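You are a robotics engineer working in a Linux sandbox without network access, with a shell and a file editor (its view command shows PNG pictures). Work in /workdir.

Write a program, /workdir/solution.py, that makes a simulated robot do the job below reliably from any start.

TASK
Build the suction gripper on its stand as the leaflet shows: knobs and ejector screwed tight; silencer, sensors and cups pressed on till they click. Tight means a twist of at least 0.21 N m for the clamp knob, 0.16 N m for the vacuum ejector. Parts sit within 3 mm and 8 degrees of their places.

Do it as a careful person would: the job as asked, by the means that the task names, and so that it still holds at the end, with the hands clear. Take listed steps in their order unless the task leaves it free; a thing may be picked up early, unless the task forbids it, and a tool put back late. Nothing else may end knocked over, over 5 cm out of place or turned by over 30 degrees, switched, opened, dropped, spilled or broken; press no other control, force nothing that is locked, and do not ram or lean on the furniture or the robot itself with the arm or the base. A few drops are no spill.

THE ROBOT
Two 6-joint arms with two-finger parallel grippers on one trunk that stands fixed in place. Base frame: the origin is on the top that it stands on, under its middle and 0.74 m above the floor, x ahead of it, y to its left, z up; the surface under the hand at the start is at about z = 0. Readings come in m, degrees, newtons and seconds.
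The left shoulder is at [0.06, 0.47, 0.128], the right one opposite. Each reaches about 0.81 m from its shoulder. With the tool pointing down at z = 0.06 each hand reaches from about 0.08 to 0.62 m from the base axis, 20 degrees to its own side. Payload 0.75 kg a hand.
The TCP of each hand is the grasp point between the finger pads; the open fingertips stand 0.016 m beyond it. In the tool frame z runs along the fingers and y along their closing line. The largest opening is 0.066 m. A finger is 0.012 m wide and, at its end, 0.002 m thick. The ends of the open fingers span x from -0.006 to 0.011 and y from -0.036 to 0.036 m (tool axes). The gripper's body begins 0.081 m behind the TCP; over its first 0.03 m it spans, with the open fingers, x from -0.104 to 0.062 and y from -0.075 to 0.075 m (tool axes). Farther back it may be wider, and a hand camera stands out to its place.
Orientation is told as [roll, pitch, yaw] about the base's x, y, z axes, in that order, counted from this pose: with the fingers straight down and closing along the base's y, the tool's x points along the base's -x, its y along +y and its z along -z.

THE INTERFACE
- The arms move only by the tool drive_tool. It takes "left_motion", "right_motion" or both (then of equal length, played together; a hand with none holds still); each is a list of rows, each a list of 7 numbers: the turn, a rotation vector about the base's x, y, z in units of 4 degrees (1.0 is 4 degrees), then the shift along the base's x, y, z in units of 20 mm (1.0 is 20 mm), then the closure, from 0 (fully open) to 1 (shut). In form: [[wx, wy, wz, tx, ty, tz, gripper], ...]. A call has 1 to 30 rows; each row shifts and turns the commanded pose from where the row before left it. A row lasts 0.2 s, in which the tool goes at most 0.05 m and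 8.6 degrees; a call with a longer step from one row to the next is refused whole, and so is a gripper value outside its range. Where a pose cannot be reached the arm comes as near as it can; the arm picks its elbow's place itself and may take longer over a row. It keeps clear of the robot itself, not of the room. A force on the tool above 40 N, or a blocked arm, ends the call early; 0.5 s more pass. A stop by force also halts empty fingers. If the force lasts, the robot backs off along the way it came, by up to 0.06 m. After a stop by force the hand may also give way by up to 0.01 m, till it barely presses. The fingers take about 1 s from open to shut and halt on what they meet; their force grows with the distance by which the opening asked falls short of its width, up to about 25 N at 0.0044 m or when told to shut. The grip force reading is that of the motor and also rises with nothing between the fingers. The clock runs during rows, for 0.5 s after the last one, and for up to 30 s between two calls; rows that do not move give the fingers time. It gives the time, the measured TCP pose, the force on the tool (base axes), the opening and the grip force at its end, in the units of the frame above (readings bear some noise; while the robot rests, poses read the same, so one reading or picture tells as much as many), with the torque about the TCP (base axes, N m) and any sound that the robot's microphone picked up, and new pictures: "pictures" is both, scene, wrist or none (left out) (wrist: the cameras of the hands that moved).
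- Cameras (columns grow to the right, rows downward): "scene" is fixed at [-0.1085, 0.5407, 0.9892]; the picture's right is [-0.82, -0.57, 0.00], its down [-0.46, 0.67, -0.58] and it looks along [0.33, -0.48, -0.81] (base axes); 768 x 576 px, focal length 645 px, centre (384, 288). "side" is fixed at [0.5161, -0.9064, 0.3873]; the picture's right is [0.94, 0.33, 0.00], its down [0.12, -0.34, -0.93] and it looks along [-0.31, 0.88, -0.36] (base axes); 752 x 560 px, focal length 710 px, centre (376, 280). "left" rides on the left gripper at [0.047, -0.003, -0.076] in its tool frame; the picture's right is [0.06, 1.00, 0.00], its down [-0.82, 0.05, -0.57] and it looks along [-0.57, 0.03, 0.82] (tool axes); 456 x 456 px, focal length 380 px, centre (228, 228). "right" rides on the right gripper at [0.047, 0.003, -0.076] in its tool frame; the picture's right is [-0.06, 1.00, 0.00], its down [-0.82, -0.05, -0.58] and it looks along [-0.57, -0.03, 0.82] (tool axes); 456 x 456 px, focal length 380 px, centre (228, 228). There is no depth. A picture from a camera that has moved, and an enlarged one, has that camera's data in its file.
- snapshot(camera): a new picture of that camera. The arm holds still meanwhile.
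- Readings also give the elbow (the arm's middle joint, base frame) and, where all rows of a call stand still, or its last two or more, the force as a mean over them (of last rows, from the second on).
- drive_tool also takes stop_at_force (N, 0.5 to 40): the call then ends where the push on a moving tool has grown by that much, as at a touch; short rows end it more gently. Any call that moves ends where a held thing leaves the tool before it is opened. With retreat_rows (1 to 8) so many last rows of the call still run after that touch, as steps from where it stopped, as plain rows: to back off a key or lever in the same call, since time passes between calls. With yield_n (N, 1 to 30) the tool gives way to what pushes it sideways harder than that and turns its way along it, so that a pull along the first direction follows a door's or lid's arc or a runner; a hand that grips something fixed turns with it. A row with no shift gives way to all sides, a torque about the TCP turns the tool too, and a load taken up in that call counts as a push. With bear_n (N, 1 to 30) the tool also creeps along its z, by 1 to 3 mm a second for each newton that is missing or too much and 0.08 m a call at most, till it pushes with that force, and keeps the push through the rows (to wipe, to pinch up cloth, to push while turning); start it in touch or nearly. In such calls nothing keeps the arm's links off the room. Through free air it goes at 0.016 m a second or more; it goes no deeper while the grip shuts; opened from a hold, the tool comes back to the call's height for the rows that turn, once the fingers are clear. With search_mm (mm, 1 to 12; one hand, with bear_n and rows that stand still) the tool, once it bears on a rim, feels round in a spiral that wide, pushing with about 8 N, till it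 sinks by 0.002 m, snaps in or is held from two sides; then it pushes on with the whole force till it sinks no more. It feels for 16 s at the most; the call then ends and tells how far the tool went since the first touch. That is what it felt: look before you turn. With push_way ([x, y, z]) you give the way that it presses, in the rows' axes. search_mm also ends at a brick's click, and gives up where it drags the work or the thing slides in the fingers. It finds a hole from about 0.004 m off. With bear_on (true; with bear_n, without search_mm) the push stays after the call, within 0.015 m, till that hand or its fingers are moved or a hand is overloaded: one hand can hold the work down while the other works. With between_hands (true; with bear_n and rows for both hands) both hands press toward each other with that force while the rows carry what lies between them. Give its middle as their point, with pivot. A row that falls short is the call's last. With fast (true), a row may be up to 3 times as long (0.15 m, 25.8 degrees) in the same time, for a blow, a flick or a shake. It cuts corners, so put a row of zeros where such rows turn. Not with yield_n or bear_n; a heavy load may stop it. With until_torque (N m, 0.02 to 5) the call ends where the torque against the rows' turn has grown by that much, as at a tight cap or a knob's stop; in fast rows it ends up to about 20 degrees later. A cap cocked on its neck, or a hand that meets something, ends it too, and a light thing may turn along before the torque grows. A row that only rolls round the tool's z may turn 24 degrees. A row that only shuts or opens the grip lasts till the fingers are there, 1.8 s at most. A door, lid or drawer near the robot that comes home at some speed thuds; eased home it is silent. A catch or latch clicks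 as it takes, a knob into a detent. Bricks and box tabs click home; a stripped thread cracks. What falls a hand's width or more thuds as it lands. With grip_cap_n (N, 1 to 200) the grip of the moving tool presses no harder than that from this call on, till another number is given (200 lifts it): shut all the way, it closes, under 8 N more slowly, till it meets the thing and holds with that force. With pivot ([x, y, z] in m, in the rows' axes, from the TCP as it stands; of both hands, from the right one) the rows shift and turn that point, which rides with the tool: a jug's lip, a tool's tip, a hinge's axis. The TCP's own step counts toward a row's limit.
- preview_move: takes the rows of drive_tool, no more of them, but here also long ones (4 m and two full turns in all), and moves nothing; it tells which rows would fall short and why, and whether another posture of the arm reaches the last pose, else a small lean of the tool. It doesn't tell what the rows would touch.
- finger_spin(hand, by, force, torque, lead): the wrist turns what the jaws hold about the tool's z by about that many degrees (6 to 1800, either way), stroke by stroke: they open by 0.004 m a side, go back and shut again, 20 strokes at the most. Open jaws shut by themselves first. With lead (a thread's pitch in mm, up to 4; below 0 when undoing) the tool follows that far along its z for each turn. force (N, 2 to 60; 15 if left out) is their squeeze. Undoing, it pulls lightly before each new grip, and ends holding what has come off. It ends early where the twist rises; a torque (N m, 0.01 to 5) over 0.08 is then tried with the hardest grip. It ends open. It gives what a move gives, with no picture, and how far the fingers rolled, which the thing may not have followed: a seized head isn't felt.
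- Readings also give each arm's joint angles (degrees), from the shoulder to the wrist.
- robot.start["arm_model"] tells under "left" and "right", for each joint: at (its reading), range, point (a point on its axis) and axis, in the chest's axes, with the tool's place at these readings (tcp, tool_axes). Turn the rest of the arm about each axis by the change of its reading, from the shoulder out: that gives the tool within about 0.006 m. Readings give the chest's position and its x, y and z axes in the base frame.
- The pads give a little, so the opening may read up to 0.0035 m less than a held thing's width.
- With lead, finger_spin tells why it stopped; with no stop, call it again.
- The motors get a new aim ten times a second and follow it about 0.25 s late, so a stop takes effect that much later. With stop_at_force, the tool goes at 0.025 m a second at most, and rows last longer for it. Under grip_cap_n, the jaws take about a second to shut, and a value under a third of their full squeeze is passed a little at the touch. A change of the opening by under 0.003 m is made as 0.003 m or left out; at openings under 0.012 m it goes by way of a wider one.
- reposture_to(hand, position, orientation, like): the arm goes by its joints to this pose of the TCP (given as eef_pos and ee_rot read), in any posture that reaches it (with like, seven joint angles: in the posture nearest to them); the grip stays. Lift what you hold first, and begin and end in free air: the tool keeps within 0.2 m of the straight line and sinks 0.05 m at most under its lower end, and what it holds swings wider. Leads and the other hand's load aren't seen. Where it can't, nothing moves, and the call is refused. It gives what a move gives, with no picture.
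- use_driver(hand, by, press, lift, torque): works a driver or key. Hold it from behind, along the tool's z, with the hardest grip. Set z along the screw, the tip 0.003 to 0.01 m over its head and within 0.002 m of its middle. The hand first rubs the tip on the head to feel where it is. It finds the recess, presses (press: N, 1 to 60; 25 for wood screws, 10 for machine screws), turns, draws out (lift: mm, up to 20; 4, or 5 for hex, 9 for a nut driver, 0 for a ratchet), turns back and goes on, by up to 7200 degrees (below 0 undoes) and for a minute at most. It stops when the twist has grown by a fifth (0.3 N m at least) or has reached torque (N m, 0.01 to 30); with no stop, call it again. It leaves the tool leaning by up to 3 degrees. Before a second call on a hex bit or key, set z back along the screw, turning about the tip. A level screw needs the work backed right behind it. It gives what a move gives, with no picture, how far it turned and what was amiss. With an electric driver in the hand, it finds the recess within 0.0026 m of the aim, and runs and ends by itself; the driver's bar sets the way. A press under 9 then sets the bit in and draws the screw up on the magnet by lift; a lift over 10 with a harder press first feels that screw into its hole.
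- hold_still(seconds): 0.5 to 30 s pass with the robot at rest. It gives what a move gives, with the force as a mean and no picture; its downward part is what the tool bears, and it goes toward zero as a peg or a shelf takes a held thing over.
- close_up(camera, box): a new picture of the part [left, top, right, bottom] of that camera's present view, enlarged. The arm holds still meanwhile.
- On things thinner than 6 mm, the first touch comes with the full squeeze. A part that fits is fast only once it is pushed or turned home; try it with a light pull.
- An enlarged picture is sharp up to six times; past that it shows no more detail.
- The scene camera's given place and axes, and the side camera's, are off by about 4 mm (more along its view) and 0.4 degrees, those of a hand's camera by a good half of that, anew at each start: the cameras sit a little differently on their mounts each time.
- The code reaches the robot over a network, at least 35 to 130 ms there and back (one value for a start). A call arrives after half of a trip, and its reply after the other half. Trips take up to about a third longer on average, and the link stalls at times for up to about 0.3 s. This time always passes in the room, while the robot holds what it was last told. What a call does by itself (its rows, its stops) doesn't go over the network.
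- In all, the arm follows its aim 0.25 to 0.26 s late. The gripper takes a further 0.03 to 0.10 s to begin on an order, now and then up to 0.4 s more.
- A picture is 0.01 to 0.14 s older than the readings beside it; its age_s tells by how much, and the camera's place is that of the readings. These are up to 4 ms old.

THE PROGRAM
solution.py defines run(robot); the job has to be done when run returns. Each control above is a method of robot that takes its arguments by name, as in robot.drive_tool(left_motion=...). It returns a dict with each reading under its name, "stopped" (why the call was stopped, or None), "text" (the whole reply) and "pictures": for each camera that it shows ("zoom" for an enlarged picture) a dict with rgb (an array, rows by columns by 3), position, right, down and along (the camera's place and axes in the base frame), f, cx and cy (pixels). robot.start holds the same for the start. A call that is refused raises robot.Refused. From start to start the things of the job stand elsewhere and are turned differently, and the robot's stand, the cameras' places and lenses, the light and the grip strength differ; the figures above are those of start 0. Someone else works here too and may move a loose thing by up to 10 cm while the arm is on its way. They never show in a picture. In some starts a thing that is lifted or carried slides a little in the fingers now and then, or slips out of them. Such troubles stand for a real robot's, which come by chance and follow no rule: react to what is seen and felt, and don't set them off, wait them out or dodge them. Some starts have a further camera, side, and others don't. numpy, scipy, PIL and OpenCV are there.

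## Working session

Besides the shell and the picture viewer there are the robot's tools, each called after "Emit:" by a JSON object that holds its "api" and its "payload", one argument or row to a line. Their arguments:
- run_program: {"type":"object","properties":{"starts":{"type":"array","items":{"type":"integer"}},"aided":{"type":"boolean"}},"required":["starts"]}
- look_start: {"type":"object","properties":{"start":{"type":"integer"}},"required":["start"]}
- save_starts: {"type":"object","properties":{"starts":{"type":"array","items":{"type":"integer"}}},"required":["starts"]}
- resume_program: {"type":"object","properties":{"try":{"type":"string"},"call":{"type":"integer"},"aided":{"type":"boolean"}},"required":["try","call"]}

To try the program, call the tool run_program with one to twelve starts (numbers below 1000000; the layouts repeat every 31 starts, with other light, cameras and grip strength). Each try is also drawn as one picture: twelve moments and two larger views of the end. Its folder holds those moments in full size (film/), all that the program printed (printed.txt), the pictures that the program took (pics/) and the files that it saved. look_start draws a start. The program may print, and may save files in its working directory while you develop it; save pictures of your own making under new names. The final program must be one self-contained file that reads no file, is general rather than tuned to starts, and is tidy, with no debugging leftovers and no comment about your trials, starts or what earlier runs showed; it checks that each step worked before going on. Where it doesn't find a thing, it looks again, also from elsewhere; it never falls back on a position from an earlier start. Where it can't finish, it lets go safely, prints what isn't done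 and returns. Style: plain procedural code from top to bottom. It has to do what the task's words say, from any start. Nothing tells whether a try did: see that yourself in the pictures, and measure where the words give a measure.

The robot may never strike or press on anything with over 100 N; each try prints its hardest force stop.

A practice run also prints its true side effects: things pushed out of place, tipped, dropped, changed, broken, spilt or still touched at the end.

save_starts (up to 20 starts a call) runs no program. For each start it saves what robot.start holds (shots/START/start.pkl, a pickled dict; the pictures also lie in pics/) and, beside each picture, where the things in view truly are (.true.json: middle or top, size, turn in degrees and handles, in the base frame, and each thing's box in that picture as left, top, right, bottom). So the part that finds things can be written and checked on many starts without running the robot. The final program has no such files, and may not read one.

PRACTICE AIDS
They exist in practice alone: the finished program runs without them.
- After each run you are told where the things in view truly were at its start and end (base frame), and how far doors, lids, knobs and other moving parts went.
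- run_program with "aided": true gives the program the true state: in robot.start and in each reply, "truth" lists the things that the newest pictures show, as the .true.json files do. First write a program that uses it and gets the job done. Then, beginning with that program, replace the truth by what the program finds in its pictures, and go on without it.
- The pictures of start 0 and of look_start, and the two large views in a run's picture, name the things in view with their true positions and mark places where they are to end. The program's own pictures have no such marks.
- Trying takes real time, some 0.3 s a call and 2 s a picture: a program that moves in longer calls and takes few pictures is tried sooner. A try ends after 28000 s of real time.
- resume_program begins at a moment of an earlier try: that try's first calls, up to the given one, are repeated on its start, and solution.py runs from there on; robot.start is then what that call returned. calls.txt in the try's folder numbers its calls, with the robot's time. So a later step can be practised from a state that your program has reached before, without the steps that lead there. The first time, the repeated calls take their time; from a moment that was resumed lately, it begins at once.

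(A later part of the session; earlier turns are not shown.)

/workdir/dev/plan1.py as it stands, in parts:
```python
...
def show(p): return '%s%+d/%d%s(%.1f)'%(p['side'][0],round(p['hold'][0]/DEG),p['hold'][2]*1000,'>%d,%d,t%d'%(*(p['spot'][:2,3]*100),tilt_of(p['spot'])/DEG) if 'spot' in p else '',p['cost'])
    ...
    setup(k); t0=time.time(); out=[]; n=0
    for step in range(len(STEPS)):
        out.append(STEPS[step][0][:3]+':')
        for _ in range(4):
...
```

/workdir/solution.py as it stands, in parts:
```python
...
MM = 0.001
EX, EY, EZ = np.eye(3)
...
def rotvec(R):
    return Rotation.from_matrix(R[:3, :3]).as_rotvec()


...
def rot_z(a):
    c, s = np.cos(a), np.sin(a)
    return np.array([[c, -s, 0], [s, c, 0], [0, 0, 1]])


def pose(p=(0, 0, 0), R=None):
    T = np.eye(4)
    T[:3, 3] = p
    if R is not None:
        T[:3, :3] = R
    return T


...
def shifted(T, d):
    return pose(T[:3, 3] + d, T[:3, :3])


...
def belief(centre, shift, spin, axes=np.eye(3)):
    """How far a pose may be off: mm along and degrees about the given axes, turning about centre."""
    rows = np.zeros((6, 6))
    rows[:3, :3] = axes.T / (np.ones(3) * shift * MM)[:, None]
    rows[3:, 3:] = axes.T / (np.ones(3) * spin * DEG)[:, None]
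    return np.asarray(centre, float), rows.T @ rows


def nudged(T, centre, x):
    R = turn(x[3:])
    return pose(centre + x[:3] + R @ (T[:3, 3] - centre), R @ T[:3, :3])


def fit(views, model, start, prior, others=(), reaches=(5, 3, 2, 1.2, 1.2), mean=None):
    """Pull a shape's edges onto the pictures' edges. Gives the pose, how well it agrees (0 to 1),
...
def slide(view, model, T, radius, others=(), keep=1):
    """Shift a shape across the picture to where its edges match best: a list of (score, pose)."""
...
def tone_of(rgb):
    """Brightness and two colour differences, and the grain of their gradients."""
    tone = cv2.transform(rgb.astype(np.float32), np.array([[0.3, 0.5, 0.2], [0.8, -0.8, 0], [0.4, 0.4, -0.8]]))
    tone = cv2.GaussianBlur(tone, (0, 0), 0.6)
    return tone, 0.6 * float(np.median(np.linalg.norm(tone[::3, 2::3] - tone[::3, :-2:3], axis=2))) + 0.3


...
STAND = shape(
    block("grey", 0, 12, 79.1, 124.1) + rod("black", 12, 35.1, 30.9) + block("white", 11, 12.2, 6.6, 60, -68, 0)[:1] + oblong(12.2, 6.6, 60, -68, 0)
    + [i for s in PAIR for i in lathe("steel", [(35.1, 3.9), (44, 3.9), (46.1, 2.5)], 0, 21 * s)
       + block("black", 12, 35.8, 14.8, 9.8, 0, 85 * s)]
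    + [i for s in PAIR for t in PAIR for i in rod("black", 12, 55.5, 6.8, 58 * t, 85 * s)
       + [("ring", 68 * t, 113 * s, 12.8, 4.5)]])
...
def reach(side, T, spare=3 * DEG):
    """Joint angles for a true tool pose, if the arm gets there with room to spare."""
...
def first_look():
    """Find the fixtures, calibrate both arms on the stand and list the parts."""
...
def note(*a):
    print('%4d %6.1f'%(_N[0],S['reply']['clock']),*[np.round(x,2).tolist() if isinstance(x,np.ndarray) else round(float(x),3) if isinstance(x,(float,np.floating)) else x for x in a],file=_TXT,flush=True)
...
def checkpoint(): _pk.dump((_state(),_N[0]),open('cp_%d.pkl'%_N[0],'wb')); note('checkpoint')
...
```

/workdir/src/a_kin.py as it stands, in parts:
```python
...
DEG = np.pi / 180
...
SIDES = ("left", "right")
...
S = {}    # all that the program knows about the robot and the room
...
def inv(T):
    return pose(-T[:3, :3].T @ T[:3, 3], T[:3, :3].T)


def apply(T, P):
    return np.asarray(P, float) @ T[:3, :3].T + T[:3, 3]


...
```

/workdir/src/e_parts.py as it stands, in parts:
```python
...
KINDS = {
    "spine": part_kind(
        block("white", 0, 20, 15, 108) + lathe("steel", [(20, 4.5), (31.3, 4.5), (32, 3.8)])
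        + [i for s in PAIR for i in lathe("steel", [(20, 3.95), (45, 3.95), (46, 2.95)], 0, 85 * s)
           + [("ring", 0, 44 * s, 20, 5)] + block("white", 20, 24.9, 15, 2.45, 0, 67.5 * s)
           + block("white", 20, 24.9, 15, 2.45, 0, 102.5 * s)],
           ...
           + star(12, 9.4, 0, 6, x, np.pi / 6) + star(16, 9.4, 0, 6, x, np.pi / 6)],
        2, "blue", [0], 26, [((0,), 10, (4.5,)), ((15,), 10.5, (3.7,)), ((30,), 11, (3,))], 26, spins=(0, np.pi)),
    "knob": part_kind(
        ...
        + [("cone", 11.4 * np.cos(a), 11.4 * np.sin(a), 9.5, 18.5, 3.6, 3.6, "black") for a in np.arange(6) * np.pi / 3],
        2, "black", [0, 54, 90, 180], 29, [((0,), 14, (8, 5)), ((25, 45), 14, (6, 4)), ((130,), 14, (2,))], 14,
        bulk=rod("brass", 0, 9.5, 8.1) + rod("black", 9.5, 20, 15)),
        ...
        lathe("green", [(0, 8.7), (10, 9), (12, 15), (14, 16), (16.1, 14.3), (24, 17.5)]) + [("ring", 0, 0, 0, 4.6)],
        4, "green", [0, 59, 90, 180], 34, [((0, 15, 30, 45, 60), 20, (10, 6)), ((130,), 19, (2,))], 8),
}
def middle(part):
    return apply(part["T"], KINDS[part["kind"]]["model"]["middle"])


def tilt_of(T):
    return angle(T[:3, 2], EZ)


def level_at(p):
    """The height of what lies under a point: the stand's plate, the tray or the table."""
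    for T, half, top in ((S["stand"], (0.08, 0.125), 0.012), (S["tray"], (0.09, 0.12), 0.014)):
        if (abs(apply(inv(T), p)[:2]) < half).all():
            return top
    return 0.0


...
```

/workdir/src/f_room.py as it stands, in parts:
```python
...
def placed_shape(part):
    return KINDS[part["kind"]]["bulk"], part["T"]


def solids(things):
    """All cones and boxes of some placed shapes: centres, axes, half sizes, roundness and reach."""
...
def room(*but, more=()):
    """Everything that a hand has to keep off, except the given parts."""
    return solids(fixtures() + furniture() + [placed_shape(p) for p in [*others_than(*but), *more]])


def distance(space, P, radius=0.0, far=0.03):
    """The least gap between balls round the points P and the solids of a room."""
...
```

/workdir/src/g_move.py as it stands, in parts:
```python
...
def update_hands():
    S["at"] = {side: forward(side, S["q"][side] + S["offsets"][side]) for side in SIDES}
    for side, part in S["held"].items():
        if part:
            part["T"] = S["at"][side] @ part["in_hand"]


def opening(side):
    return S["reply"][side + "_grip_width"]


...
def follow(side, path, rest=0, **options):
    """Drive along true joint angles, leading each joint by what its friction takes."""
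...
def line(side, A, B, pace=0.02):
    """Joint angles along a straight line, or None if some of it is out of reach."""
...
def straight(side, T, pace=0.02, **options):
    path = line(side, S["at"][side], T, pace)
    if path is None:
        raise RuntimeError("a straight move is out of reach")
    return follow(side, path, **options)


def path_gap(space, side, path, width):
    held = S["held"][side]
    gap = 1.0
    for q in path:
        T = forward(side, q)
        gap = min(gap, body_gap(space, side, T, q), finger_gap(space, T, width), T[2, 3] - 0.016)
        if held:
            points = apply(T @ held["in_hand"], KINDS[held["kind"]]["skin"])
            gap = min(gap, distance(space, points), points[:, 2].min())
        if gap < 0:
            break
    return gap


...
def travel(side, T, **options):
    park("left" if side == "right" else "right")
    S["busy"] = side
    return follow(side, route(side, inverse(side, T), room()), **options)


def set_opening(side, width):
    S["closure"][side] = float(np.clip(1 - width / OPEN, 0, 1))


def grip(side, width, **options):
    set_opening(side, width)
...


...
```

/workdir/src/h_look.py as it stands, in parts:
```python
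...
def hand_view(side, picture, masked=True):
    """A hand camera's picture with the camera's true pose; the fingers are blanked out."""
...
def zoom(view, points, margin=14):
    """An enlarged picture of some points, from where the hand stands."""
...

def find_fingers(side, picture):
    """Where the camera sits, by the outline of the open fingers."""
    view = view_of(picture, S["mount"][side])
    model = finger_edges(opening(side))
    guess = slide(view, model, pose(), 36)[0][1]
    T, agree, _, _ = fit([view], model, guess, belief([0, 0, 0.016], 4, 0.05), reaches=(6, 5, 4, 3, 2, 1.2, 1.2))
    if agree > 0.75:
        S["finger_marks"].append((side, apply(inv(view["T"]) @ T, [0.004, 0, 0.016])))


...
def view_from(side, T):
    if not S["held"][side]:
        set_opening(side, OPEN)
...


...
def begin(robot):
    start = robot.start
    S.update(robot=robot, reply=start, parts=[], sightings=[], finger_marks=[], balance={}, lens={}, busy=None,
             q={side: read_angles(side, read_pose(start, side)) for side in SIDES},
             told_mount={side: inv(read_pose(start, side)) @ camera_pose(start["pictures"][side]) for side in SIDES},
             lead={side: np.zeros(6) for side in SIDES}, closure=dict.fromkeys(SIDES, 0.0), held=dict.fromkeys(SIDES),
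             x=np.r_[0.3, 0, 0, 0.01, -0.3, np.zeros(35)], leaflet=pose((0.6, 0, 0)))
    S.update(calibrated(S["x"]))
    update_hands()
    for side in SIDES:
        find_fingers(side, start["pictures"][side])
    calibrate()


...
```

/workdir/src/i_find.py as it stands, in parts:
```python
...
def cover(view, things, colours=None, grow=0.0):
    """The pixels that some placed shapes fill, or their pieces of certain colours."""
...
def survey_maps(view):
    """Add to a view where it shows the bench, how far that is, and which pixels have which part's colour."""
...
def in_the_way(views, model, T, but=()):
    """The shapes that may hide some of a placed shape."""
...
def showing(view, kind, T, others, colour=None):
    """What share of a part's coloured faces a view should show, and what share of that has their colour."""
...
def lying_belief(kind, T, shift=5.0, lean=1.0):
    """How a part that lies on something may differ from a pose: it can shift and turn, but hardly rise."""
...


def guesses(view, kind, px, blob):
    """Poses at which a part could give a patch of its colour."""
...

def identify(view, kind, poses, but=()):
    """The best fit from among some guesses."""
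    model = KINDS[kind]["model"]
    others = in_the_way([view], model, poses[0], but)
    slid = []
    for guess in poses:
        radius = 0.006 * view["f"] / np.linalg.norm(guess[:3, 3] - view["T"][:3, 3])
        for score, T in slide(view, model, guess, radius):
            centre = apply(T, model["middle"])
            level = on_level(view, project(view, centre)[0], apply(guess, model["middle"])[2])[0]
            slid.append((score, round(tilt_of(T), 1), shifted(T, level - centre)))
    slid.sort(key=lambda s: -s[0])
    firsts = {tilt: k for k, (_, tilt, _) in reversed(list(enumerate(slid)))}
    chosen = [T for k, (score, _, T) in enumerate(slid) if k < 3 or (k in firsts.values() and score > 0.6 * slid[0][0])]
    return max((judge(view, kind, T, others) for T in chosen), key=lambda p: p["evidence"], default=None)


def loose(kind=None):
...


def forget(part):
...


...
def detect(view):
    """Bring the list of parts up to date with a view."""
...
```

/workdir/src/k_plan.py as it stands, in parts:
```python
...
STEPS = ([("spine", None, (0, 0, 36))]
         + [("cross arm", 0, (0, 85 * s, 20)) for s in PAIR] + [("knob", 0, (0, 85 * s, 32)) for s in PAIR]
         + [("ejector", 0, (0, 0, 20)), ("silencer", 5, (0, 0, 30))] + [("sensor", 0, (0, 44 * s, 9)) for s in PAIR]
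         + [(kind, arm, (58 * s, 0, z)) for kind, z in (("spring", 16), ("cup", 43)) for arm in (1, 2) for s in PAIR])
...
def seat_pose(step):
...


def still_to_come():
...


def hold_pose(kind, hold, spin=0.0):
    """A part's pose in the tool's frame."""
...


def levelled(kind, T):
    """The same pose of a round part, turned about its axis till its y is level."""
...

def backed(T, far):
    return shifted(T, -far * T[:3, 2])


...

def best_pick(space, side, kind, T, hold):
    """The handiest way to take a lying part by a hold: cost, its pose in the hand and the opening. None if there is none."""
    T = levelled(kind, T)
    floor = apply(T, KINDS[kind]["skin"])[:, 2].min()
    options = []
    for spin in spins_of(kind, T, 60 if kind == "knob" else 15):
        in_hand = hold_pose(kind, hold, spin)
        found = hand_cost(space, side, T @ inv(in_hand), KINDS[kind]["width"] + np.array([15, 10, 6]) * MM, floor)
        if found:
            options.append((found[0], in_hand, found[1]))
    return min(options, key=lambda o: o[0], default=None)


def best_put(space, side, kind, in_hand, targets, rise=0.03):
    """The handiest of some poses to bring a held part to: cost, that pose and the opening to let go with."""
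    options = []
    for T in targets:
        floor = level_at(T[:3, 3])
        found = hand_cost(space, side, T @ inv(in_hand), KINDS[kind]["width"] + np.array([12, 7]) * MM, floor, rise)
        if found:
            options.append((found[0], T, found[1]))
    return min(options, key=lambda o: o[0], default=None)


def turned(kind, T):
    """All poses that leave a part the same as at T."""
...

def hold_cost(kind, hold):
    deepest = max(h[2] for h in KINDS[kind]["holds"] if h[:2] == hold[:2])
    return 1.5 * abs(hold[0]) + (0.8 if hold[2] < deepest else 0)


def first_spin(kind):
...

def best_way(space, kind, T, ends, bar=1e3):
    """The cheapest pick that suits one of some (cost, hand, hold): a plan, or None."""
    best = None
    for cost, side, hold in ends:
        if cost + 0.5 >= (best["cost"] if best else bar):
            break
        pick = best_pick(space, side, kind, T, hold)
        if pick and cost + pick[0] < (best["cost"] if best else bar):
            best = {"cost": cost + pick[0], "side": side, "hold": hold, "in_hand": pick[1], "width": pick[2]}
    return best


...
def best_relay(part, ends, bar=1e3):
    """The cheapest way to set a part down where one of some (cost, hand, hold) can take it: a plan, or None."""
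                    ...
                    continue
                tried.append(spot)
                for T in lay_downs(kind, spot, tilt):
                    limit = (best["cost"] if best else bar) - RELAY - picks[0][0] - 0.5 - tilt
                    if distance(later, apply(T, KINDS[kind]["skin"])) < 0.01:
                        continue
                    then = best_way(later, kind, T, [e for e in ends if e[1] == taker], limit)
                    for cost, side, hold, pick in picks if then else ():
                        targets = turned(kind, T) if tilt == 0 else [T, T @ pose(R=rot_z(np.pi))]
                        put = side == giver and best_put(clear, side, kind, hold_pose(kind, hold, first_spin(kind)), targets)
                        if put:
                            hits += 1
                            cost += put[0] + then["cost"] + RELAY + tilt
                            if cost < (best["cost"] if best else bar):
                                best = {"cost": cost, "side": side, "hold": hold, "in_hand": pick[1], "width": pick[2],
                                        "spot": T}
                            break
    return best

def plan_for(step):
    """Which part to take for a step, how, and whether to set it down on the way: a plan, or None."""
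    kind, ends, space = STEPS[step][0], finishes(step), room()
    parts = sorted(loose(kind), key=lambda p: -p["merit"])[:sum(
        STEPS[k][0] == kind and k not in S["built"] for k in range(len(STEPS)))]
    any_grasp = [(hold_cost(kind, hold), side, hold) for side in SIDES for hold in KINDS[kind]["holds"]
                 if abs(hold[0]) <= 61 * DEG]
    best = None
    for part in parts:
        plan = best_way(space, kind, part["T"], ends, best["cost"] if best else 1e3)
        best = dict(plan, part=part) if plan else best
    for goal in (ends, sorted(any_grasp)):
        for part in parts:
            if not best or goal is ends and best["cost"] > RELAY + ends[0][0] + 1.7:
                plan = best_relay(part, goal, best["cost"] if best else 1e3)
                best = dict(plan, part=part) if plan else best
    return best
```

```bash
cd /workdir && python3 - <<'E'
s=open('src/e_parts.py').read()
s=s.replace('''[((0,), 10, (4.5,)), ((15,), 10.5, (3.7,)), ((30,), 11, (3,))]''','''[((0,), 10, (6,)), ((15,), 10, (4.7,)), ((30,), 10, (4,))]''')
s=s.replace('''[0, 59, 90, 180], 34, [((0, 15, 30, 45, 60), 20, (10, 6)), ((130,), 19, (2,))]''','''[0, 59, 82, 180], 34, [((0, 15, 30, 45, 60), 19, (9, 6)), ((90, 135), 17, (2.5,))]''')
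s=s.replace('''((130,), 14, (2,))]''','''((135,), 13, (2.5,))]''')
open('src/e_parts.py','w').write(s)
s=open('src/k_plan.py').read()
s=s.replace('''        floor = level_at(T[:3, 3])
''','''        floor = lowest(kind, T)
''')
s=s.replace('''    floor = apply(T, KINDS[kind]["skin"])[:, 2].min()
''','''    floor = lowest(kind, T)
''')
s=s.replace('''def backed(T, far):''','''def lowest(kind, T):
    return apply(T, KINDS[kind]["skin"])[:, 2].min()


def backed(T, far):''')
s=s.replace('''    any_grasp = [(hold_cost(kind, hold), side, hold) for side in SIDES for hold in KINDS[kind]["holds"]
                 if abs(hold[0]) <= 61 * DEG]
''','')
s=s.replace('sorted(any_grasp)','any_grasp(kind)')
s=s.replace('''def best_way(''','''def any_grasp(kind):
    return sorted((hold_cost(kind, hold), side, hold) for side in SIDES for hold in KINDS[kind]["holds"]
                  if abs(hold[0]) <= 61 * DEG)


def best_way(''')
s+='''

def hemmed_in(part):
    """Whether a part lies where the growing gripper would cover it or keep the hands from it."""
    kind, later = part["kind"], still_to_come()
    if (abs(apply(inv(S["stand"]), middle(part))[:2]) > (0.14, 0.18)).any() or KINDS[kind]["spins"]:
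        return False
    near = distance(solids([placed_shape(p) for p in later]), apply(part["T"], KINDS[kind]["skin"])) < 0.012
    return near or best_way(room(more=later), kind, part["T"], any_grasp(kind), 3.2 + tilt_of(part["T"])) is None


def plan_to_clear(part):
    plan = best_relay(part, any_grasp(part["kind"]))
    return plan and dict(plan, part=part)
'''
open('src/k_plan.py','w').write(s)
s=open('dev/plan1.py').read()
s=s.replace('''    for step in range(len(STEPS)):
''','''    for q in loose():
        if hemmed_in(q):
            p=plan_to_clear(q); out.append('clear-%s:%s'%(q['kind'][:3],show(p) if p else 'FAIL%s'%(((middle(q)-S['stand'][:3,3])*1000).astype(int).tolist(),int(tilt_of(q['T'])/DEG)).__repr__())); n+=1
            if p: q['T']=p['spot']
    for step in range(len(STEPS)):
''')
open('dev/plan1.py','w').write(s)
E
(timeout 560 python3 dev/plan1.py 0 1 2 3 4 5 6 7 > tmp/p1.txt 2>&1 &) ; timeout 560 python3 dev/plan1.py 8 9 10 11 12 13 14 15 > tmp/p2.txt 2>&1; sleep 5; cat tmp/p1.txt tmp/p2.txt
```

```text
0 [275  15] 20 moves 24s clear-sen:l-70/4>17,12,t90(8.9) clear-cup:r+90/2>16,-13,t90(9.9) spi: l+0/8(1.2) cro: l+0/6(1.5) cro: l+15/4(2.0) kno: l+0/8(1.1) kno: r+0/8(1.1) eje: r+45/8>13,-23,t0(7.1) r+0/11(1.1) sil: r-45/5(2.6) sen: l+45/4(2.9) sen: r+45/4(2.9) spr: l+0/9(1.2) spr: r-20/9(1.7) spr: r+0/9(1.1) spr: r+60/4(3.2) cup: r-30/9(2.1) cup: r-15/9(1.6) cup: r+0/9(1.1) cup: r+45/9(2.8)
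1 [314 -38] 23 moves 29s clear-sen:r-60/4>20,-14,t90(9.1) clear-cup:r+0/9>17,-3,t0(4.8) clear-sil:l+45/5>31,14,t0(6.7) spi: l+0/8(1.5) cro: l+0/6(1.5) cro: l+0/6>15,6,t0(5.9) r+0/6(1.5) kno: l+0/8(1.1) kno: l+0/8>13,6,t0(5.5) r+0/8(1.2) eje: r-50/8>17,-23,t0(7.1) r+0/11(1.1) sil: l-20/8(1.8) sen: l+60/4(3.1) sen: r+60/4(3.5) spr: r-20/9(1.8) spr: r+0/9(1.2) spr: r+0/9(1.1) spr: r+0/9(1.5) cup: l+0/9(1.1) cup: r-15/9(1.5) cup: r+0/9(1.1) cup: r+45/9(3.7)
2 [265  14] 23 moves 24s clear-spr:r-60/4>13,-15,t0(7.9) clear-sen:r-70/4>6,5,t90(9.5) clear-cup:l+0/9>9,-9,t0(4.7) clear-sen:r-70/4>39,-7,t90(9.7) clear-eje:r+45/8>7,-17,t0(6.3) spi: l+0/8(1.3) cro: l+0/6(1.5) cro: l+15/4(2.0) kno: l+0/8(1.1) kno: l+0/8>9,10,t0(5.4) r+0/8(1.2) eje: r+0/11(1.1) sil: r+52/5(3.2) sen: r+52/4(3.5) sen: r+60/4(3.7) spr: l-20/9(1.7) spr: r-20/9(1.8) spr: r+0/9(1.2) spr: r+0/9(1.2) cup: l+0/9(1.1) cup: r-15/9(1.5) cup: r+0/9(1.1) cup: r+0/9(1.1)
3 [316  56] 24 moves 29s clear-spr:l+0/9>15,8,t0(4.8) clear-spr:r+0/9>15,4,t0(5.1) spi: l+0/8(1.2) cro: l+0/6(1.4) cro: l+0/6(1.5) kno: l+0/8(1.2) kno: l+0/8>11,-5,t0(5.7) r+0/8(1.3) eje: l+90/8>44,14,t90(9.2) l-50/8>45,20,t0(6.5) l+0/11(1.2) sil: r+90/5>14,-23,t90(9.7) r+45/5(2.9) sen: r+60/4(3.4) sen: r+60/4(4.2) spr: l+0/9(1.1) spr: l+0/9(1.1) spr: r+0/9(1.1) spr: r+0/9(1.2) cup: l-30/9(1.9) cup: r-30/9(2.2) cup: r+0/9(1.1) cup: r+135/2>37,-40,t90(10.6) r+45/9(2.8)
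4 [277 106] 22 moves 26s clear-cup:r+0/9>13,-5,t0(4.7) clear-cup:l+0/9>9,10,t0(4.8) spi: l+0/8(1.3) cro: l+0/6(1.5) cro: l+0/6(1.5) kno: l+0/8(1.2) kno: l+0/8(1.2) eje: l-50/8>45,16,t0(6.8) l+0/11(1.1) sil: r-90/5>47,-25,t90(9.6) r-52/5(2.8) sen: r+60/4(4.0) sen: r-90/4>41,-11,t90(9.9) r+45/4(3.1) spr: l+0/9(1.2) spr: r-35/9(2.3) spr: r-20/9(1.8) spr: r+0/9(1.3) cup: l+0/9(1.1) cup: l+0/9(1.2) cup: r-15/9(1.6) cup: r+0/9(1.1)
5 [318 -31] 21 moves 20s clear-eje:FAIL([-96, -87, 13], 90) clear-sil:l-60/5>13,2,t0(8.0) spi: l+0/8(1.2) cro: l+0/6(1.4) cro: r+0/6(1.6) kno: l+0/8(1.1) kno: r-25/6>47,-17,t0(6.0) r+0/8(1.2) eje: FAIL[([221, -118, 13], 90)] sil: r+0/8(1.2) sen: r+90/4>43,-13,t90(9.8) r+45/4(2.8) sen: r+90/4>21,-23,t90(10.0) r+45/4(2.9) spr: r-20/9(1.7) spr: r-20/9(1.8) spr: r+0/9(1.1) spr: r+0/9(1.1) cup: r+30/9(2.1) cup: r-15/9(1.6) cup: r+0/9(1.1) cup: r+0/9(1.1)
8 [322 -25] 22 moves 19s clear-sil:l+90/5>18,8,t90(8.9) spi: l+0/8(1.3) cro: l+0/6(1.5) cro: l+0/6>13,2,t0(5.9) r+0/6(1.6) kno: l+0/8(1.1) kno: l+0/8>15,0,t0(5.4) r+0/8(1.1) eje: l+45/8>11,-1,t0(7.9) l+0/11(1.4) sil: l+45/5(2.9) sen: r+45/4(3.2) sen: r+90/4>45,-13,t90(10.1) r+52/4(2.9) spr: r-20/9(1.6) spr: r-20/9(1.8) spr: r+0/9(1.1) spr: r+0/9(1.1) cup: l+0/9(1.3) cup: r-15/9(1.6) cup: r+0/9(1.1) cup: r+0/9(1.1)
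9 [307 -32] 20 moves 19s clear-spr:l+0/9>15,-1,t0(4.9) clear-sen:FAIL([-56, -174, 7], 90) spi: l+0/8(1.2) cro: l+0/6(1.5) cro: l+0/6>17,8,t0(6.2) r+0/6(1.5) kno: l+0/8(1.1) kno: r+0/8(1.2) eje: r-50/8>47,-29,t0(6.4) r+0/11(1.2) sil: r+60/5(3.3) sen: r-52/4(2.8) sen: FAIL[([251, -207, 7], 90)] spr: l+0/9(1.1) spr: r+0/9(1.3) spr: r+0/9(1.1) spr: r+0/9(2.8) cup: l+0/9(1.1) cup: r-15/9(1.5) cup: r+0/9(1.1) cup: r+0/9(1.1)
10 [328  16] 21 moves 20s clear-sen:r-90/4>20,-4,t90(9.0) spi: l+0/8(1.2) cro: l+0/6(1.4) cro: l+30/4(2.5) kno: l+0/8(1.1) kno: l+0/8>11,-1,t0(6.5) r+0/8(2.0) eje: r-50/8>41,-46,t0(6.2) r+0/11(1.1) sil: r+45/5(2.8) sen: r-60/4(3.1) sen: r-70/4>49,-27,t90(9.5) r+45/4(2.8) spr: l-20/9(1.7) spr: r-20/9(1.8) spr: r+0/9(1.1) spr: r+0/9(1.2) cup: l-15/9(1.6) cup: r+15/9(1.8) cup: r+0/9(1.1) cup: r+30/9(3.1)
11 [317  69] 19 moves 17s clear-spr:l+0/9>15,4,t0(4.7) spi: l+0/8(1.2) cro: l+0/6(1.5) cro: l+0/6(1.7) kno: l+0/8(1.1) kno: l+0/8(1.2) eje: r-50/8>9,-5,t0(7.9) l+0/11(1.6) sil: r+45/5(2.9) sen: r+60/4(4.6) sen: r+60/4(5.8) spr: l+0/9(1.1) spr: l-20/9(1.8) spr: r+0/9(1.2) spr: r+0/9(1.1) cup: l+0/9(1.2) cup: l-15/9(1.6) cup: r-15/9(1.5) cup: r+0/9(1.1)
12 [322 -53] 21 moves 18s clear-sen:FAIL([-10, -136, 7], 90) clear-cup:r+0/9>15,-5,t0(4.8) spi: l-15/8(1.8) cro: l+0/6(1.5) cro: l+0/6>15,2,t0(5.8) r+0/6(1.5) kno: l+0/8(1.1) kno: l+0/8>15,2,t0(5.3) r+0/8(1.2) eje: r+45/8>47,-21,t0(6.8) r+0/11(1.2) sil: r-52/5(2.9) sen: r+45/4(2.9) sen: FAIL[([312, -190, 7], 90)] spr: r-20/9(1.8) spr: r+0/9(1.1) spr: r+0/9(1.1) spr: r+0/9(1.4) cup: l+0/9(1.2) cup: r+0/9(1.1) cup: r+0/9(1.1) cup: r+0/9(1.1)
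13 [274  58] 20 moves 22s clear-cup:r+0/9>7,-17,t0(4.7) spi: l+0/8(1.2) cro: l+0/6(1.4) cro: l+0/6(1.5) kno: l+0/8(1.1) kno: l+0/8(1.2) eje: r-90/8>43,-12,t90(9.0) r-50/8>9,6,t0(8.2) l+0/11(1.6) sil: r+60/5(3.8) sen: r+45/4(3.3) sen: r+45/4(3.3) spr: l+0/9(1.2) spr: r-35/9(2.3) spr: r+0/9(1.1) spr: r+0/5(3.0) cup: l-30/9(2.0) cup: r-30/9(2.1) cup: r+0/9(1.1) cup: r+0/9(1.2)
14 [316  54] 18 moves 21s clear-spr:l+0/9>41,26,t0(4.8) clear-eje:FAIL([-26, -95, 25], 90) clear-sil:r-60/5>15,0,t0(7.6) spi: l+0/8(1.2) cro: FAIL[([317, 331, 25], 0), ([281, 257, 25], 0)] cro: FAIL[([317, 331, 25], 0), ([281, 257, 25], 0)] kno: l+0/8(1.1) kno: l+0/8>19,4,t0(5.5) r+0/8(1.2) eje: FAIL[([290, -40, 25], 90)] sil: r-90/5>46,-20,t90(10.1) r+52/5(3.1) sen: r+45/4(3.0) sen: FAIL[] spr: l+0/9(1.1) spr: l-20/9(1.7) spr: r+0/9(1.1) spr: r+0/9(1.2) cup: l+0/9(1.2) cup: r-30/9(2.1) cup: r+0/9(1.1) cup: r+0/9(1.2)
15 [300   0] 21 moves 26s clear-cup:l+135/2>18,14,t90(10.1) clear-eje:FAIL([-88, 6, 13], 90) clear-sil:l+90/5>42,12,t90(8.8) spi: l+0/8(1.2) cro: l+0/6(1.4) cro: l+30/4(2.4) kno: l+0/8(1.1) kno: l+0/8>13,6,t0(5.3) r+0/8(1.1) eje: FAIL[([211, 6, 13], 90)] sil: l+45/5(2.8) sen: r+45/4(3.7) sen: r+90/4>13,-10,t90(9.6) r+45/4(2.9) spr: l+0/9(1.1) spr: r-20/9(1.7) spr: r+0/9(1.1) spr: r+0/9(1.1) cup: l+0/9(1.4) cup: l-15/9(1.6) cup: r+0/9(1.1) cup: r+60/9(3.2)
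```

```bash
cd /workdir
python3 - <<'E'
s=open('/workdir/src/h_look.py').read()
s=s.replace('S.update(robot=robot, reply=start, parts=[], ','S.update(robot=robot, reply=start, parts=[], built={}, ')
s=s.replace('''def find_fingers(''','''def halved(view):
    """The same view at half size."""
    rgb = cv2.resize(view["rgb"], None, fx=0.5, fy=0.5, interpolation=cv2.INTER_AREA)
    tone, grain = tone_of(rgb)
    kept = {key: view[key] for key in ("T", "arms", "side", "q", "tool")}
    return dict(kept, f=view["f"] / 2, c=(view["c"] - 0.5) / 2, rgb=rgb, tone=tone, grain=grain,
                free=view["free"][::2, ::2].copy())


def find_fingers(''')
open('/workdir/src/h_look.py','w').write(s)
s=open('/workdir/src/g_move.py').read()
s=s.replace('''def path_gap(''','''def miss(side, T, point=(0.004, 0, 0.016)):
    return apply(T, point) - apply(S["at"][side], point)


def settle(side, T, within=0.5 * MM, point=(0.004, 0, 0.016), tries=4):
    """Correct the hand's pose in small steps till a point of it is in place."""
    for _ in range(tries):
        if np.linalg.norm(miss(side, T, point)) < within and np.linalg.norm(rotvec(T @ inv(S["at"][side]))) < 0.7 * DEG:
            return
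        straight(side, T, 0.004)


def path_gap(''')
open('/workdir/src/g_move.py','w').write(s)
E
cat > src/l_pick.py <<'E'

# ---------------------------------------------------------------- picking up and setting down

HOVER = 0.065


def known(part):
    return any(p is part for p in S["parts"])


def examine(view, part):
    """Find out from an enlarged picture how a loose part lies. Gives the part, or None if it is not there."""
    kind, K = part["kind"], KINDS[part["kind"]]
    was = middle(part)
    detect(view)
    near = [p for p in loose(kind) if np.linalg.norm(middle(p) - was) < 0.03]
    if not near:
        return None
    part = min(near, key=lambda p: np.linalg.norm(middle(p) - was))
    if K["spins"]:
        views, poses = [view], [part["T"] @ pose(s * abs(K["skin"]).max(0) / 30) for s in (0,)]
    else:
        views = [zoom(view, middle(part) + K["model"]["radius"] * np.vstack([np.eye(3), -np.eye(3)]))]
        views.insert(0, halved(views[0]))
        survey_maps(views[0])
        blob = views[0]["paints"][K["colour"]] & cover(views[0], [placed_shape(part)], grow=0.008)
        if blob.sum() < 30:
            return None
        poses = [part["T"]] + guesses(views[0], kind, np.mean(np.nonzero(blob), axis=1)[::-1], blob)
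    best = identify(views[0], kind, poses, [part], tries=6)
    if not best or best["merit"] < 0.4:
        forget(part)
        return None
    others = in_the_way(views, K["model"], best["T"], [part])
    lean = 1.0 if K["spins"] else 3.0
    T, agree = fit(views, K["model"], best["T"], lying_belief(kind, best["T"], 3, lean), others, (5, 4, 3, 2, 1.5, 1.5))[:2]
    part.update(best, T=T)
    note('examine', kind, middle(part) * 1000, tilt_of(T) / DEG, 'merit', best["merit"], 'agree', agree, 'moved', (middle(part) - was) * 1000)
    return part


def feel(views, side):
    """Measure how the held part sits in the hand. Gives how well the pictures agree."""
    part, tool = S["held"][side], views[0]["tool"]
    model, mean = KINDS[part["kind"]]["model"], tool @ part["in_hand"]
    centre = apply(tool, [0.004, 0, 0.01])
    prior = belief(centre, (2, 0.6, 1.5), (1.5, 5, 1.5), tool[:3, :3])
    starts = [mean] + [T for pitch in (-14, -7, 0, 7, 14) for _, T in slide(
        views[0], model, nudged(mean, centre, np.r_[0, 0, 0, pitch * DEG * tool[:3, 1]]), 24)]
    fits = [fit(views[:1], model, T, prior, mean=mean) for T in starts]
    T = max(fits, key=lambda f: f[1] + (0.04 if f is fits[0] else 0))[0]
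    T, agree = fit(views, model, T, prior, reaches=(4, 3, 2, 1.5, 1.2), mean=mean)[:2]
    change = inv(tool) @ T @ inv(part["in_hand"])
    note('feel', part["kind"], 'agree', agree, 'shift', (apply(change, [0.004, 0, 0.01]) - [0.004, 0, 0.01]) * 1000, 'turn', rotvec(change) / DEG)
    if agree > 0.4:
        part["in_hand"] = inv(tool) @ T
        update_hands()
    return agree


def pick_up(plan):
    """Look at the plan's part from close by and take it. False if it has to be planned anew."""
    side, part = plan["side"], plan["part"]
    kind, model = part["kind"], KINDS[part["kind"]]["model"]
    grasp = levelled(kind, part["T"]) @ inv(plan["in_hand"])
    view = view_from(side, backed(grasp, HOVER if reach(side, backed(grasp, HOVER)) is not None else 0.05))
    part = examine(view, part)
    pick = part and best_pick(room(), side, kind, part["T"], plan["hold"], near=grasp)
    if not pick:
        return False
    _, in_hand, width = pick
    part["T"] = levelled(kind, part["T"])
    before, grasp = grasp, part["T"] @ inv(in_hand)
    if np.linalg.norm(grasp[:3, 3] - before[:3, 3]) > 0.025 or np.linalg.norm(rotvec(grasp @ inv(before))) > 35 * DEG:
        return False
    set_opening(side, width)
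    path = line(side, S["at"][side], backed(grasp, 0.045))
    path += line(side, backed(grasp, 0.045), backed(grasp, 0.022), 0.012)
    closer = hand_view(side, follow(side, path, rest=1, pictures="wrist")["pictures"][side])
    survey_maps(closer)
    others = in_the_way([closer], model, part["T"], [part])
    T, agree = fit([closer], model, part["T"], lying_belief(kind, part["T"], 2), others)[:2]
    note('closer', agree, (T[:3, 3] - part["T"][:3, 3]) * 1000, showing(closer, kind, T, others))
    if agree < 0.35 or showing(closer, kind, T, others)[1] < 0.15:
        straight(side, backed(grasp, 0.05))
        forget(part)
        return False
    part["T"] = T
    grasp = shifted(grasp, (T @ inv(in_hand))[:3, 3] + 0.01 * (T @ inv(in_hand))[:3, 2] - apply(grasp, [0, 0, 0.01]))
    settle(side, backed(grasp, 0.018), 1.5 * MM, tries=2)
    straight(side, backed(grasp, 0.004), 0.007)
    straight(side, grasp, 0.004)
    settle(side, grasp, 0.7 * MM)
    note('grasp miss', miss(side, grasp) * 1000, S["reply"][side + "_force"])
    grip(side, 0)
    note('gripped', opening(side) * 1000, S["reply"][side + "_grasp_force"], miss(side, grasp) * 1000)
    off = (inv(S["at"][side]) @ grasp)[:3, 3] + 0.01 * (inv(S["at"][side]) @ grasp)[:3, 2] - [0, 0, 0.01]
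    if abs(opening(side) + 0.001 - KINDS[kind]["width"]) > 0.005:
        let_go(side, width)
        forget(part)
        return False
    part["in_hand"] = shifted(in_hand, off * [1, 0, 1])
    S["held"][side] = part
    up = shifted(S["at"][side], 0.03 * EZ)
    reply = straight(side, up, 0.012, rest=1, pictures="wrist")
    feel([hand_view(side, reply["pictures"][side])], side)
    return True


def let_go(side, width, back=HOVER):
    """Open the fingers and draw the hand back. Gives the view from there."""
    grip(side, width)
    S["held"][side] = None
    here = S["at"][side]
    while reach(side, backed(here, back), 0) is None and back > 0.03:
        back -= 0.005
    path = line(side, here, backed(here, 0.025), 0.01) + line(side, backed(here, 0.025), backed(here, back))
    return hand_view(side, follow(side, path, rest=1, pictures="wrist")["pictures"][side])


def set_down(side, spot):
    """Lay the held part on the table, as at the pose spot or turned about its axis."""
    part = S["held"][side]
    kind = part["kind"]
    put = best_put(room(), side, kind, part["in_hand"], alike(kind, spot, part["in_hand"]))
    if not put:
        raise RuntimeError("the %s cannot be set down" % kind)
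    _, T, width = put
    reply = travel(side, shifted(T @ inv(part["in_hand"]), 0.03 * EZ), rest=1, pictures="wrist")
    feel([hand_view(side, reply["pictures"][side])], side)
    goal = T @ inv(part["in_hand"])
    straight(side, shifted(goal, 0.006 * EZ), 0.01)
    straight(side, shifted(goal, 0.001 * EZ), 0.004)
    straight(side, shifted(goal, -0.0015 * EZ), 0.003)
    note('down', miss(side, goal) * 1000, S["reply"][side + "_force"])
    view = let_go(side, width)
    part["T"] = T
    part["grain"] = 1.0
    detect(view)
E
cat > src/m_seat.py <<'E'

# ---------------------------------------------------------------- building

def carrier_of(step):
    """The shape and the pose of what a step's part goes on."""
    carrier = STEPS[step][1]
    if carrier is None:
        return STAND, S["stand"]
    return KINDS[S["built"][carrier]["kind"]]["model"], S["built"][carrier]["T"]


def sight_seat(view, side, step):
    """Measure the held part and its seat in the same pictures. Gives the seat's pose."""
    part, seat = S["held"][side], seat_pose(step)
    K = KINDS[part["kind"]]
    views = [view]
    if not K["spins"]:
        views.append(zoom(view, np.vstack([apply(part["T"], K["skin"]), apply(seat, K["skin"] * [1, 1, 0.4])])))
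    feel(views, side)
    model, T = carrier_of(step)
    things = [thing for thing in in_the_way(views, model, T) if thing[1] is not T]
    found, agree, count, _ = fit(views, model, T, belief(seat[:3, 3], (1.2, 1.2, 0.5), (0.3, 0.3, 0.7)), things)
    out = found @ inv(T) @ seat if agree > 0.45 and count > 25 else seat
    note('seat', agree, count, (out[:3, 3] - seat[:3, 3]) * 1000, rotvec(out @ inv(seat)) / DEG)
    return out


def aligned(kind, seat, T):
    """The pose on a seat that is nearest to a part's pose."""
    local = inv(seat) @ T
    spin = np.arctan2(local[1, 0] - local[0, 1], local[0, 0] + local[1, 1])
    return seat @ pose(R=rot_z(np.round(spin / np.pi) * np.pi if KINDS[kind]["spins"] else spin))


def over_seat(side, seat, height):
    """The tool's pose that holds its part so high over a seat."""
    part = S["held"][side]
    return shifted(aligned(part["kind"], seat, part["T"]), height * seat[:3, 2]) @ inv(part["in_hand"])


def off_seat(side, seat):
    return apply(inv(seat), S["held"][side]["T"][:3, 3])


def bring_over(side, step):
    """Carry the held part to just over its seat and line it up. Gives the seat's pose and the opening to let go with."""
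    part = S["held"][side]
    kind, entry = part["kind"], KINDS[part["kind"]]["entry"]
    put = best_put(room(), side, kind, part["in_hand"], turned(kind, seat_pose(step)), entry + 0.025)
    if not put:
        return None
    reply = travel(side, shifted(put[1] @ inv(part["in_hand"]), (entry + 0.025) * EZ), rest=1, pictures="wrist")
    seat = sight_seat(hand_view(side, reply["pictures"][side]), side, step)
    straight(side, over_seat(side, seat, entry + 0.012), 0.006)
    note('at 12', off_seat(side, seat) * 1000)
    reply = straight(side, over_seat(side, seat, entry + 0.006), 0.003, rest=1, pictures="wrist")
    note('at 6', off_seat(side, seat) * 1000)
    seat = sight_seat(hand_view(side, reply["pictures"][side]), side, step)
    for height in (0.004, 0.0025, 0.0015, 0.001, 0.001, 0.001):
        straight(side, over_seat(side, seat, entry + height), 0.003)
        off = off_seat(side, seat)
        note('at', height * 1000, off * 1000, tilt_of(inv(seat) @ part["T"]) / DEG)
        if np.hypot(*off[:2]) < 0.3 * MM and off[2] < entry + 0.002:
            break
    return seat, put[2]


def lower(side, seat, depth):
    """Slide the held part onto its seat, as far as it goes without force. Gives the height that is left."""
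    part = S["held"][side]
    entry = KINDS[part["kind"]]["entry"]
    for height in (entry - 0.003, depth):
        straight(side, over_seat(side, seat, height), 0.003)
        note('lower', height * 1000, off_seat(side, seat) * 1000, S["reply"][side + "_force"])
    return off_seat(side, seat)[2]


def inspect(view, part, step):
    """Measure a built-in part. Gives its offset from its seat."""
    seat = aligned(part["kind"], seat_pose(step), part["T"])
    model = KINDS[part["kind"]]["model"]
    others = in_the_way([view], model, seat, [part])
    T, agree = fit([view], model, seat, belief(seat[:3, 3], (1, 1, 3), (1, 1, 4)), others)[:2]
    note('inspect', agree, apply(inv(seat), T[:3, 3]) * 1000, rotvec(inv(seat) @ T) / DEG)
    part["T"] = seat_pose(step) @ inv(seat) @ T if KINDS[part["kind"]]["spins"] else T
E
cat > dev/exp5.py <<'E'
def fetch(step):
    for _ in range(8):
        plan=plan_for(step)
        note('plan',step,STEPS[step][0],plan and (plan['side'],np.round(plan['hold'][0]/DEG),plan['hold'][2],round(plan['cost'],2),'spot' in plan and plan['spot'][:3,3].round(3).tolist()))
        if not pick_up(plan): continue
        if 'spot' in plan: set_down(plan['side'],plan['spot'])
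        else: return plan['side']
def run(robot):
  try:
    begin(robot)
    first_look()
    for p in S['parts']: note(p['kind'],middle(p)*1000,tilt_of(p['T'])/DEG,p['merit'])
    checkpoint()
    for step in range(4):
        side=fetch(step); part=S['held'][side]
        checkpoint()
        seat,width=bring_over(side,step)
        checkpoint()
        lower(side,seat,-0.002 if step!=1 and step!=2 else 0.001)
        if step==3: S['seat']=seat; checkpoint(); break
        view=let_go(side,width)
        part['seated']=True; S['built'][step]=part
        inspect(view,part,step)
        checkpoint()
  except Exception: note(_tb.format_exc())
E
python3 - <<'E'
s=open('/workdir/src/i_find.py').read()
s=s.replace('def identify(view, kind, poses, but=()):','def identify(view, kind, poses, but=(), tries=3):').replace('if k < 3 or (k in firsts','if k < tries or (k in firsts')
open('/workdir/src/i_find.py','w').write(s)
s=open('/workdir/src/k_plan.py').read()
s=s.replace('def best_pick(space, side, kind, T, hold):','def best_pick(space, side, kind, T, hold, near=None):')
s=s.replace('''            options.append((found[0], in_hand, found[1]))
''','''            apart = 0 if near is None else np.linalg.norm(rotvec(near @ in_hand @ inv(T)))
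            options.append((found[0] + apart, in_hand, found[1]))
''')
s=s.replace('''def hold_cost(''','''def alike(kind, T, in_hand):
    """The poses like T in which a held part can be set down."""
    if abs(T[2, 2]) > 0.98:
        return turned(kind, T)
    closing = in_hand[1, :3]
    return [T @ pose(R=rot_z(a + np.arctan2(closing[0], closing[1]))) for a in (0, np.pi)]


def hold_cost(''')
s=s.replace('''                        targets = turned(kind, T) if tilt == 0 else [T, T @ pose(R=rot_z(np.pi))]
                        put = side == giver and best_put(clear, side, kind, hold_pose(kind, hold, first_spin(kind)), targets)
''','''                        put = side == giver and best_put(clear, side, kind, pick[1], alike(kind, T, pick[1]))
''')
open('/workdir/src/k_plan.py','w').write(s)
E
sed -i 's/views, poses = \[view\], \[part\["T"\] @ pose(s \* abs(K\["skin"\]).max(0) \/ 30) for s in (0,)\]/views, poses = [view], [part["T"]]/' src/l_pick.py
dev/build.sh dev/exp5.py; python3 -m pyflakes solution.py 2>&1 | head
```

```text
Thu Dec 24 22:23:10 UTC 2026
python3.13: No module named pyflakes
```

Emit:
{"api": "run_program", "payload": {
  "starts": [4,11,0],
  "aided": true
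}}

```text
start 4: the program ran to its end; ended at 252 s after 130 calls; force stops 0; side effects: st knob0 is still touched; picture: runs/008_start4/film.png
truly, at the start (base frame, m): tool spine middle [0.141, 0.166, 0.023], turned -96.0 degrees; cross arm middle [0.356, 0.445, 0.025], turned 104.0 degrees; stem spring middle [0.43, -0.295, 0.013], turned -7.0 degrees; stem spring middle [0.45, -0.22, 0.013], turned 83.0 degrees; cross arm middle [0.306, 0.289, 0.025], turned 95.0 degrees; stem spring middle [0.393, 0.08, 0.013], turned 17.0 degrees; stem spring middle [0.39, -0.233, 0.013], turned 142.0 degrees; clamp knob middle [0.459, 0.287, 0.01], turned 54.0 degrees; pan sensor middle [0.391, -0.052, 0.008], turned 60.0 degrees; suction cup middle [0.287, -0.232, 0.026], turned -82.0 degrees; suction cup middle [0.157, -0.342, 0.012], turned -71.0 degrees; clamp knob middle [0.344, 0.53, 0.01], turned 110.0 degrees; pan sensor middle [0.454, -0.107, 0.008], turned -113.0 degrees; suction cup middle [0.26, 0.064, 0.024], turned 88.0 degrees; suction cup middle [0.251, -0.008, 0.024], turned -154.0 degrees; vacuum ejector middle [0.432, 0.164, 0.014], turned -83.0 degrees
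truly, at the end (base frame, m): tool spine middle [0.27, 0.11, 0.059], turned -90.0 degrees; cross arm middle [0.269, 0.195, 0.081], turned 89.0 degrees; stem spring middle [0.43, -0.295, 0.013], turned -7.0 degrees; stem spring middle [0.45, -0.22, 0.013], turned 83.0 degrees; cross arm middle [0.269, 0.025, 0.081], turned 90.0 degrees; stem spring middle [0.393, 0.08, 0.013], turned 17.0 degrees; stem spring middle [0.39, -0.233, 0.013], turned 142.0 degrees; clamp knob middle [0.27, 0.195, 0.085], turned 75.0 degrees; pan sensor middle [0.391, -0.052, 0.008], turned 60.0 degrees; suction cup middle [0.287, -0.232, 0.026], turned -82.0 degrees; suction cup middle [0.157, -0.342, 0.012], turned -71.0 degrees; clamp knob middle [0.344, 0.53, 0.01], turned 110.0 degrees; pan sensor middle [0.454, -0.107, 0.008], turned -113.0 degrees; suction cup middle [0.26, 0.064, 0.024], turned 89.0 degrees; suction cup middle [0.251, -0.008, 0.024], turned -154.0 degrees; vacuum ejector middle [0.432, 0.164, 0.014], turned -83.0 degrees

start 11: the program ran to its end; ended at 225 s after 90 calls; force stops 0; side effects: none; picture: runs/008_start11/film.png
truly, at the start (base frame, m): tool spine middle [0.313, 0.342, 0.023], turned -79.0 degrees; cross arm middle [0.457, 0.162, 0.025], turned 6.0 degrees; stem spring middle [0.301, 0.006, 0.025], turned -55.0 degrees; stem spring middle [0.219, -0.093, 0.013], turned 144.0 degrees; cross arm middle [0.215, 0.303, 0.025], turned 176.0 degrees; stem spring middle [0.443, -0.324, 0.013], turned -161.0 degrees; stem spring middle [0.369, -0.384, 0.013], turned -65.0 degrees; clamp knob middle [0.474, 0.381, 0.01], turned -144.0 degrees; pan sensor middle [0.162, -0.1, 0.008], turned -13.0 degrees; suction cup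 middle [0.193, -0.028, 0.012], turned 62.0 degrees; suction cup middle [0.179, -0.381, 0.012], turned 99.0 degrees; clamp knob middle [0.445, 0.321, 0.01], turned 131.0 degrees; pan sensor middle [0.432, -0.283, 0.008], turned 100.0 degrees; suction cup middle [0.32, -0.159, 0.026], turned -74.0 degrees; suction cup middle [0.196, -0.143, 0.012], turned -86.0 degrees; vacuum ejector middle [0.274, -0.385, 0.014], turned -2.0 degrees
truly, at the end (base frame, m): tool spine middle [0.32, 0.06, 0.06], turned -90.0 degrees; cross arm middle [0.459, 0.117, 0.025], turned 6.0 degrees; stem spring middle [0.301, 0.006, 0.025], turned -55.0 degrees; stem spring middle [0.219, -0.093, 0.013], turned 144.0 degrees; cross arm middle [0.309, 0.145, 0.104], turned -89.0 degrees; stem spring middle [0.443, -0.324, 0.013], turned -161.0 degrees; stem spring middle [0.369, -0.384, 0.013], turned -65.0 degrees; clamp knob middle [0.474, 0.381, 0.01], turned -144.0 degrees; pan sensor middle [0.162, -0.1, 0.008], turned -13.0 degrees; suction cup middle [0.193, -0.028, 0.012], turned 62.0 degrees; suction cup middle [0.179, -0.381, 0.012], turned 99.0 degrees; clamp knob middle [0.445, 0.321, 0.01], turned 131.0 degrees; pan sensor middle [0.432, -0.283, 0.008], turned 100.0 degrees; suction cup middle [0.32, -0.159, 0.026], turned -74.0 degrees; suction cup middle [0.196, -0.143, 0.012], turned -86.0 degrees; vacuum ejector middle [0.274, -0.385, 0.014], turned -2.0 degrees

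start 0: the program ran to its end; ended at 276 s after 139 calls; force stops 2, the hardest at 49 N; side effects: st knob0 is still touched; st arm1 is still touched; picture: runs/008_start0/film.png
truly, at the start (base frame, m): tool spine middle [0.195, 0.279, 0.023], turned 37.0 degrees; cross arm middle [0.438, 0.339, 0.025], turned -171.0 degrees; stem spring middle [0.388, 0.004, 0.013], turned 2.0 degrees; stem spring middle [0.369, -0.13, 0.008], turned 49.0 degrees; cross arm middle [0.234, 0.439, 0.025], turned 118.0 degrees; stem spring middle [0.266, -0.211, 0.027], turned -41.0 degrees; stem spring middle [0.418, -0.19, 0.013], turned 138.0 degrees; clamp knob middle [0.374, 0.234, 0.01], turned -102.0 degrees; pan sensor middle [0.065, -0.161, 0.008], turned 8.0 degrees; suction cup middle [0.436, -0.275, 0.012], turned 170.0 degrees; suction cup middle [0.385, -0.44, 0.012], turned 175.0 degrees; clamp knob middle [0.105, 0.101, 0.01], turned -151.0 degrees; pan sensor middle [0.143, -0.024, 0.008], turned -164.0 degrees; suction cup middle [0.126, -0.357, 0.012], turned -39.0 degrees; suction cup middle [0.285, -0.145, 0.013], turned 123.0 degrees; vacuum ejector middle [0.232, -0.436, 0.014], turned -125.0 degrees
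truly, at the end (base frame, m): tool spine middle [0.27, 0.01, 0.059], turned 90.0 degrees; cross arm middle [0.27, -0.075, 0.081], turned 90.0 degrees; stem spring middle [0.388, 0.004, 0.013], turned 2.0 degrees; stem spring middle [0.369, -0.13, 0.008], turned 49.0 degrees; cross arm middle [0.273, 0.089, 0.107], turned 89.0 degrees; stem spring middle [0.266, -0.211, 0.027], turned -41.0 degrees; stem spring middle [0.418, -0.19, 0.013], turned 138.0 degrees; clamp knob middle [0.27, 0.09, 0.104], turned -120.0 degrees; pan sensor middle [0.065, -0.161, 0.008], turned 8.0 degrees; suction cup middle [0.436, -0.275, 0.012], turned 170.0 degrees; suction cup middle [0.385, -0.44, 0.012], turned 175.0 degrees; clamp knob middle [0.105, 0.101, 0.01], turned -151.0 degrees; pan sensor middle [0.143, -0.024, 0.008], turned -164.0 degrees; suction cup middle [0.126, -0.357, 0.012], turned -39.0 degrees; suction cup middle [0.285, -0.145, 0.013], turned 123.0 degrees; vacuum ejector middle [0.232, -0.436, 0.014], turned -125.0 degrees
```

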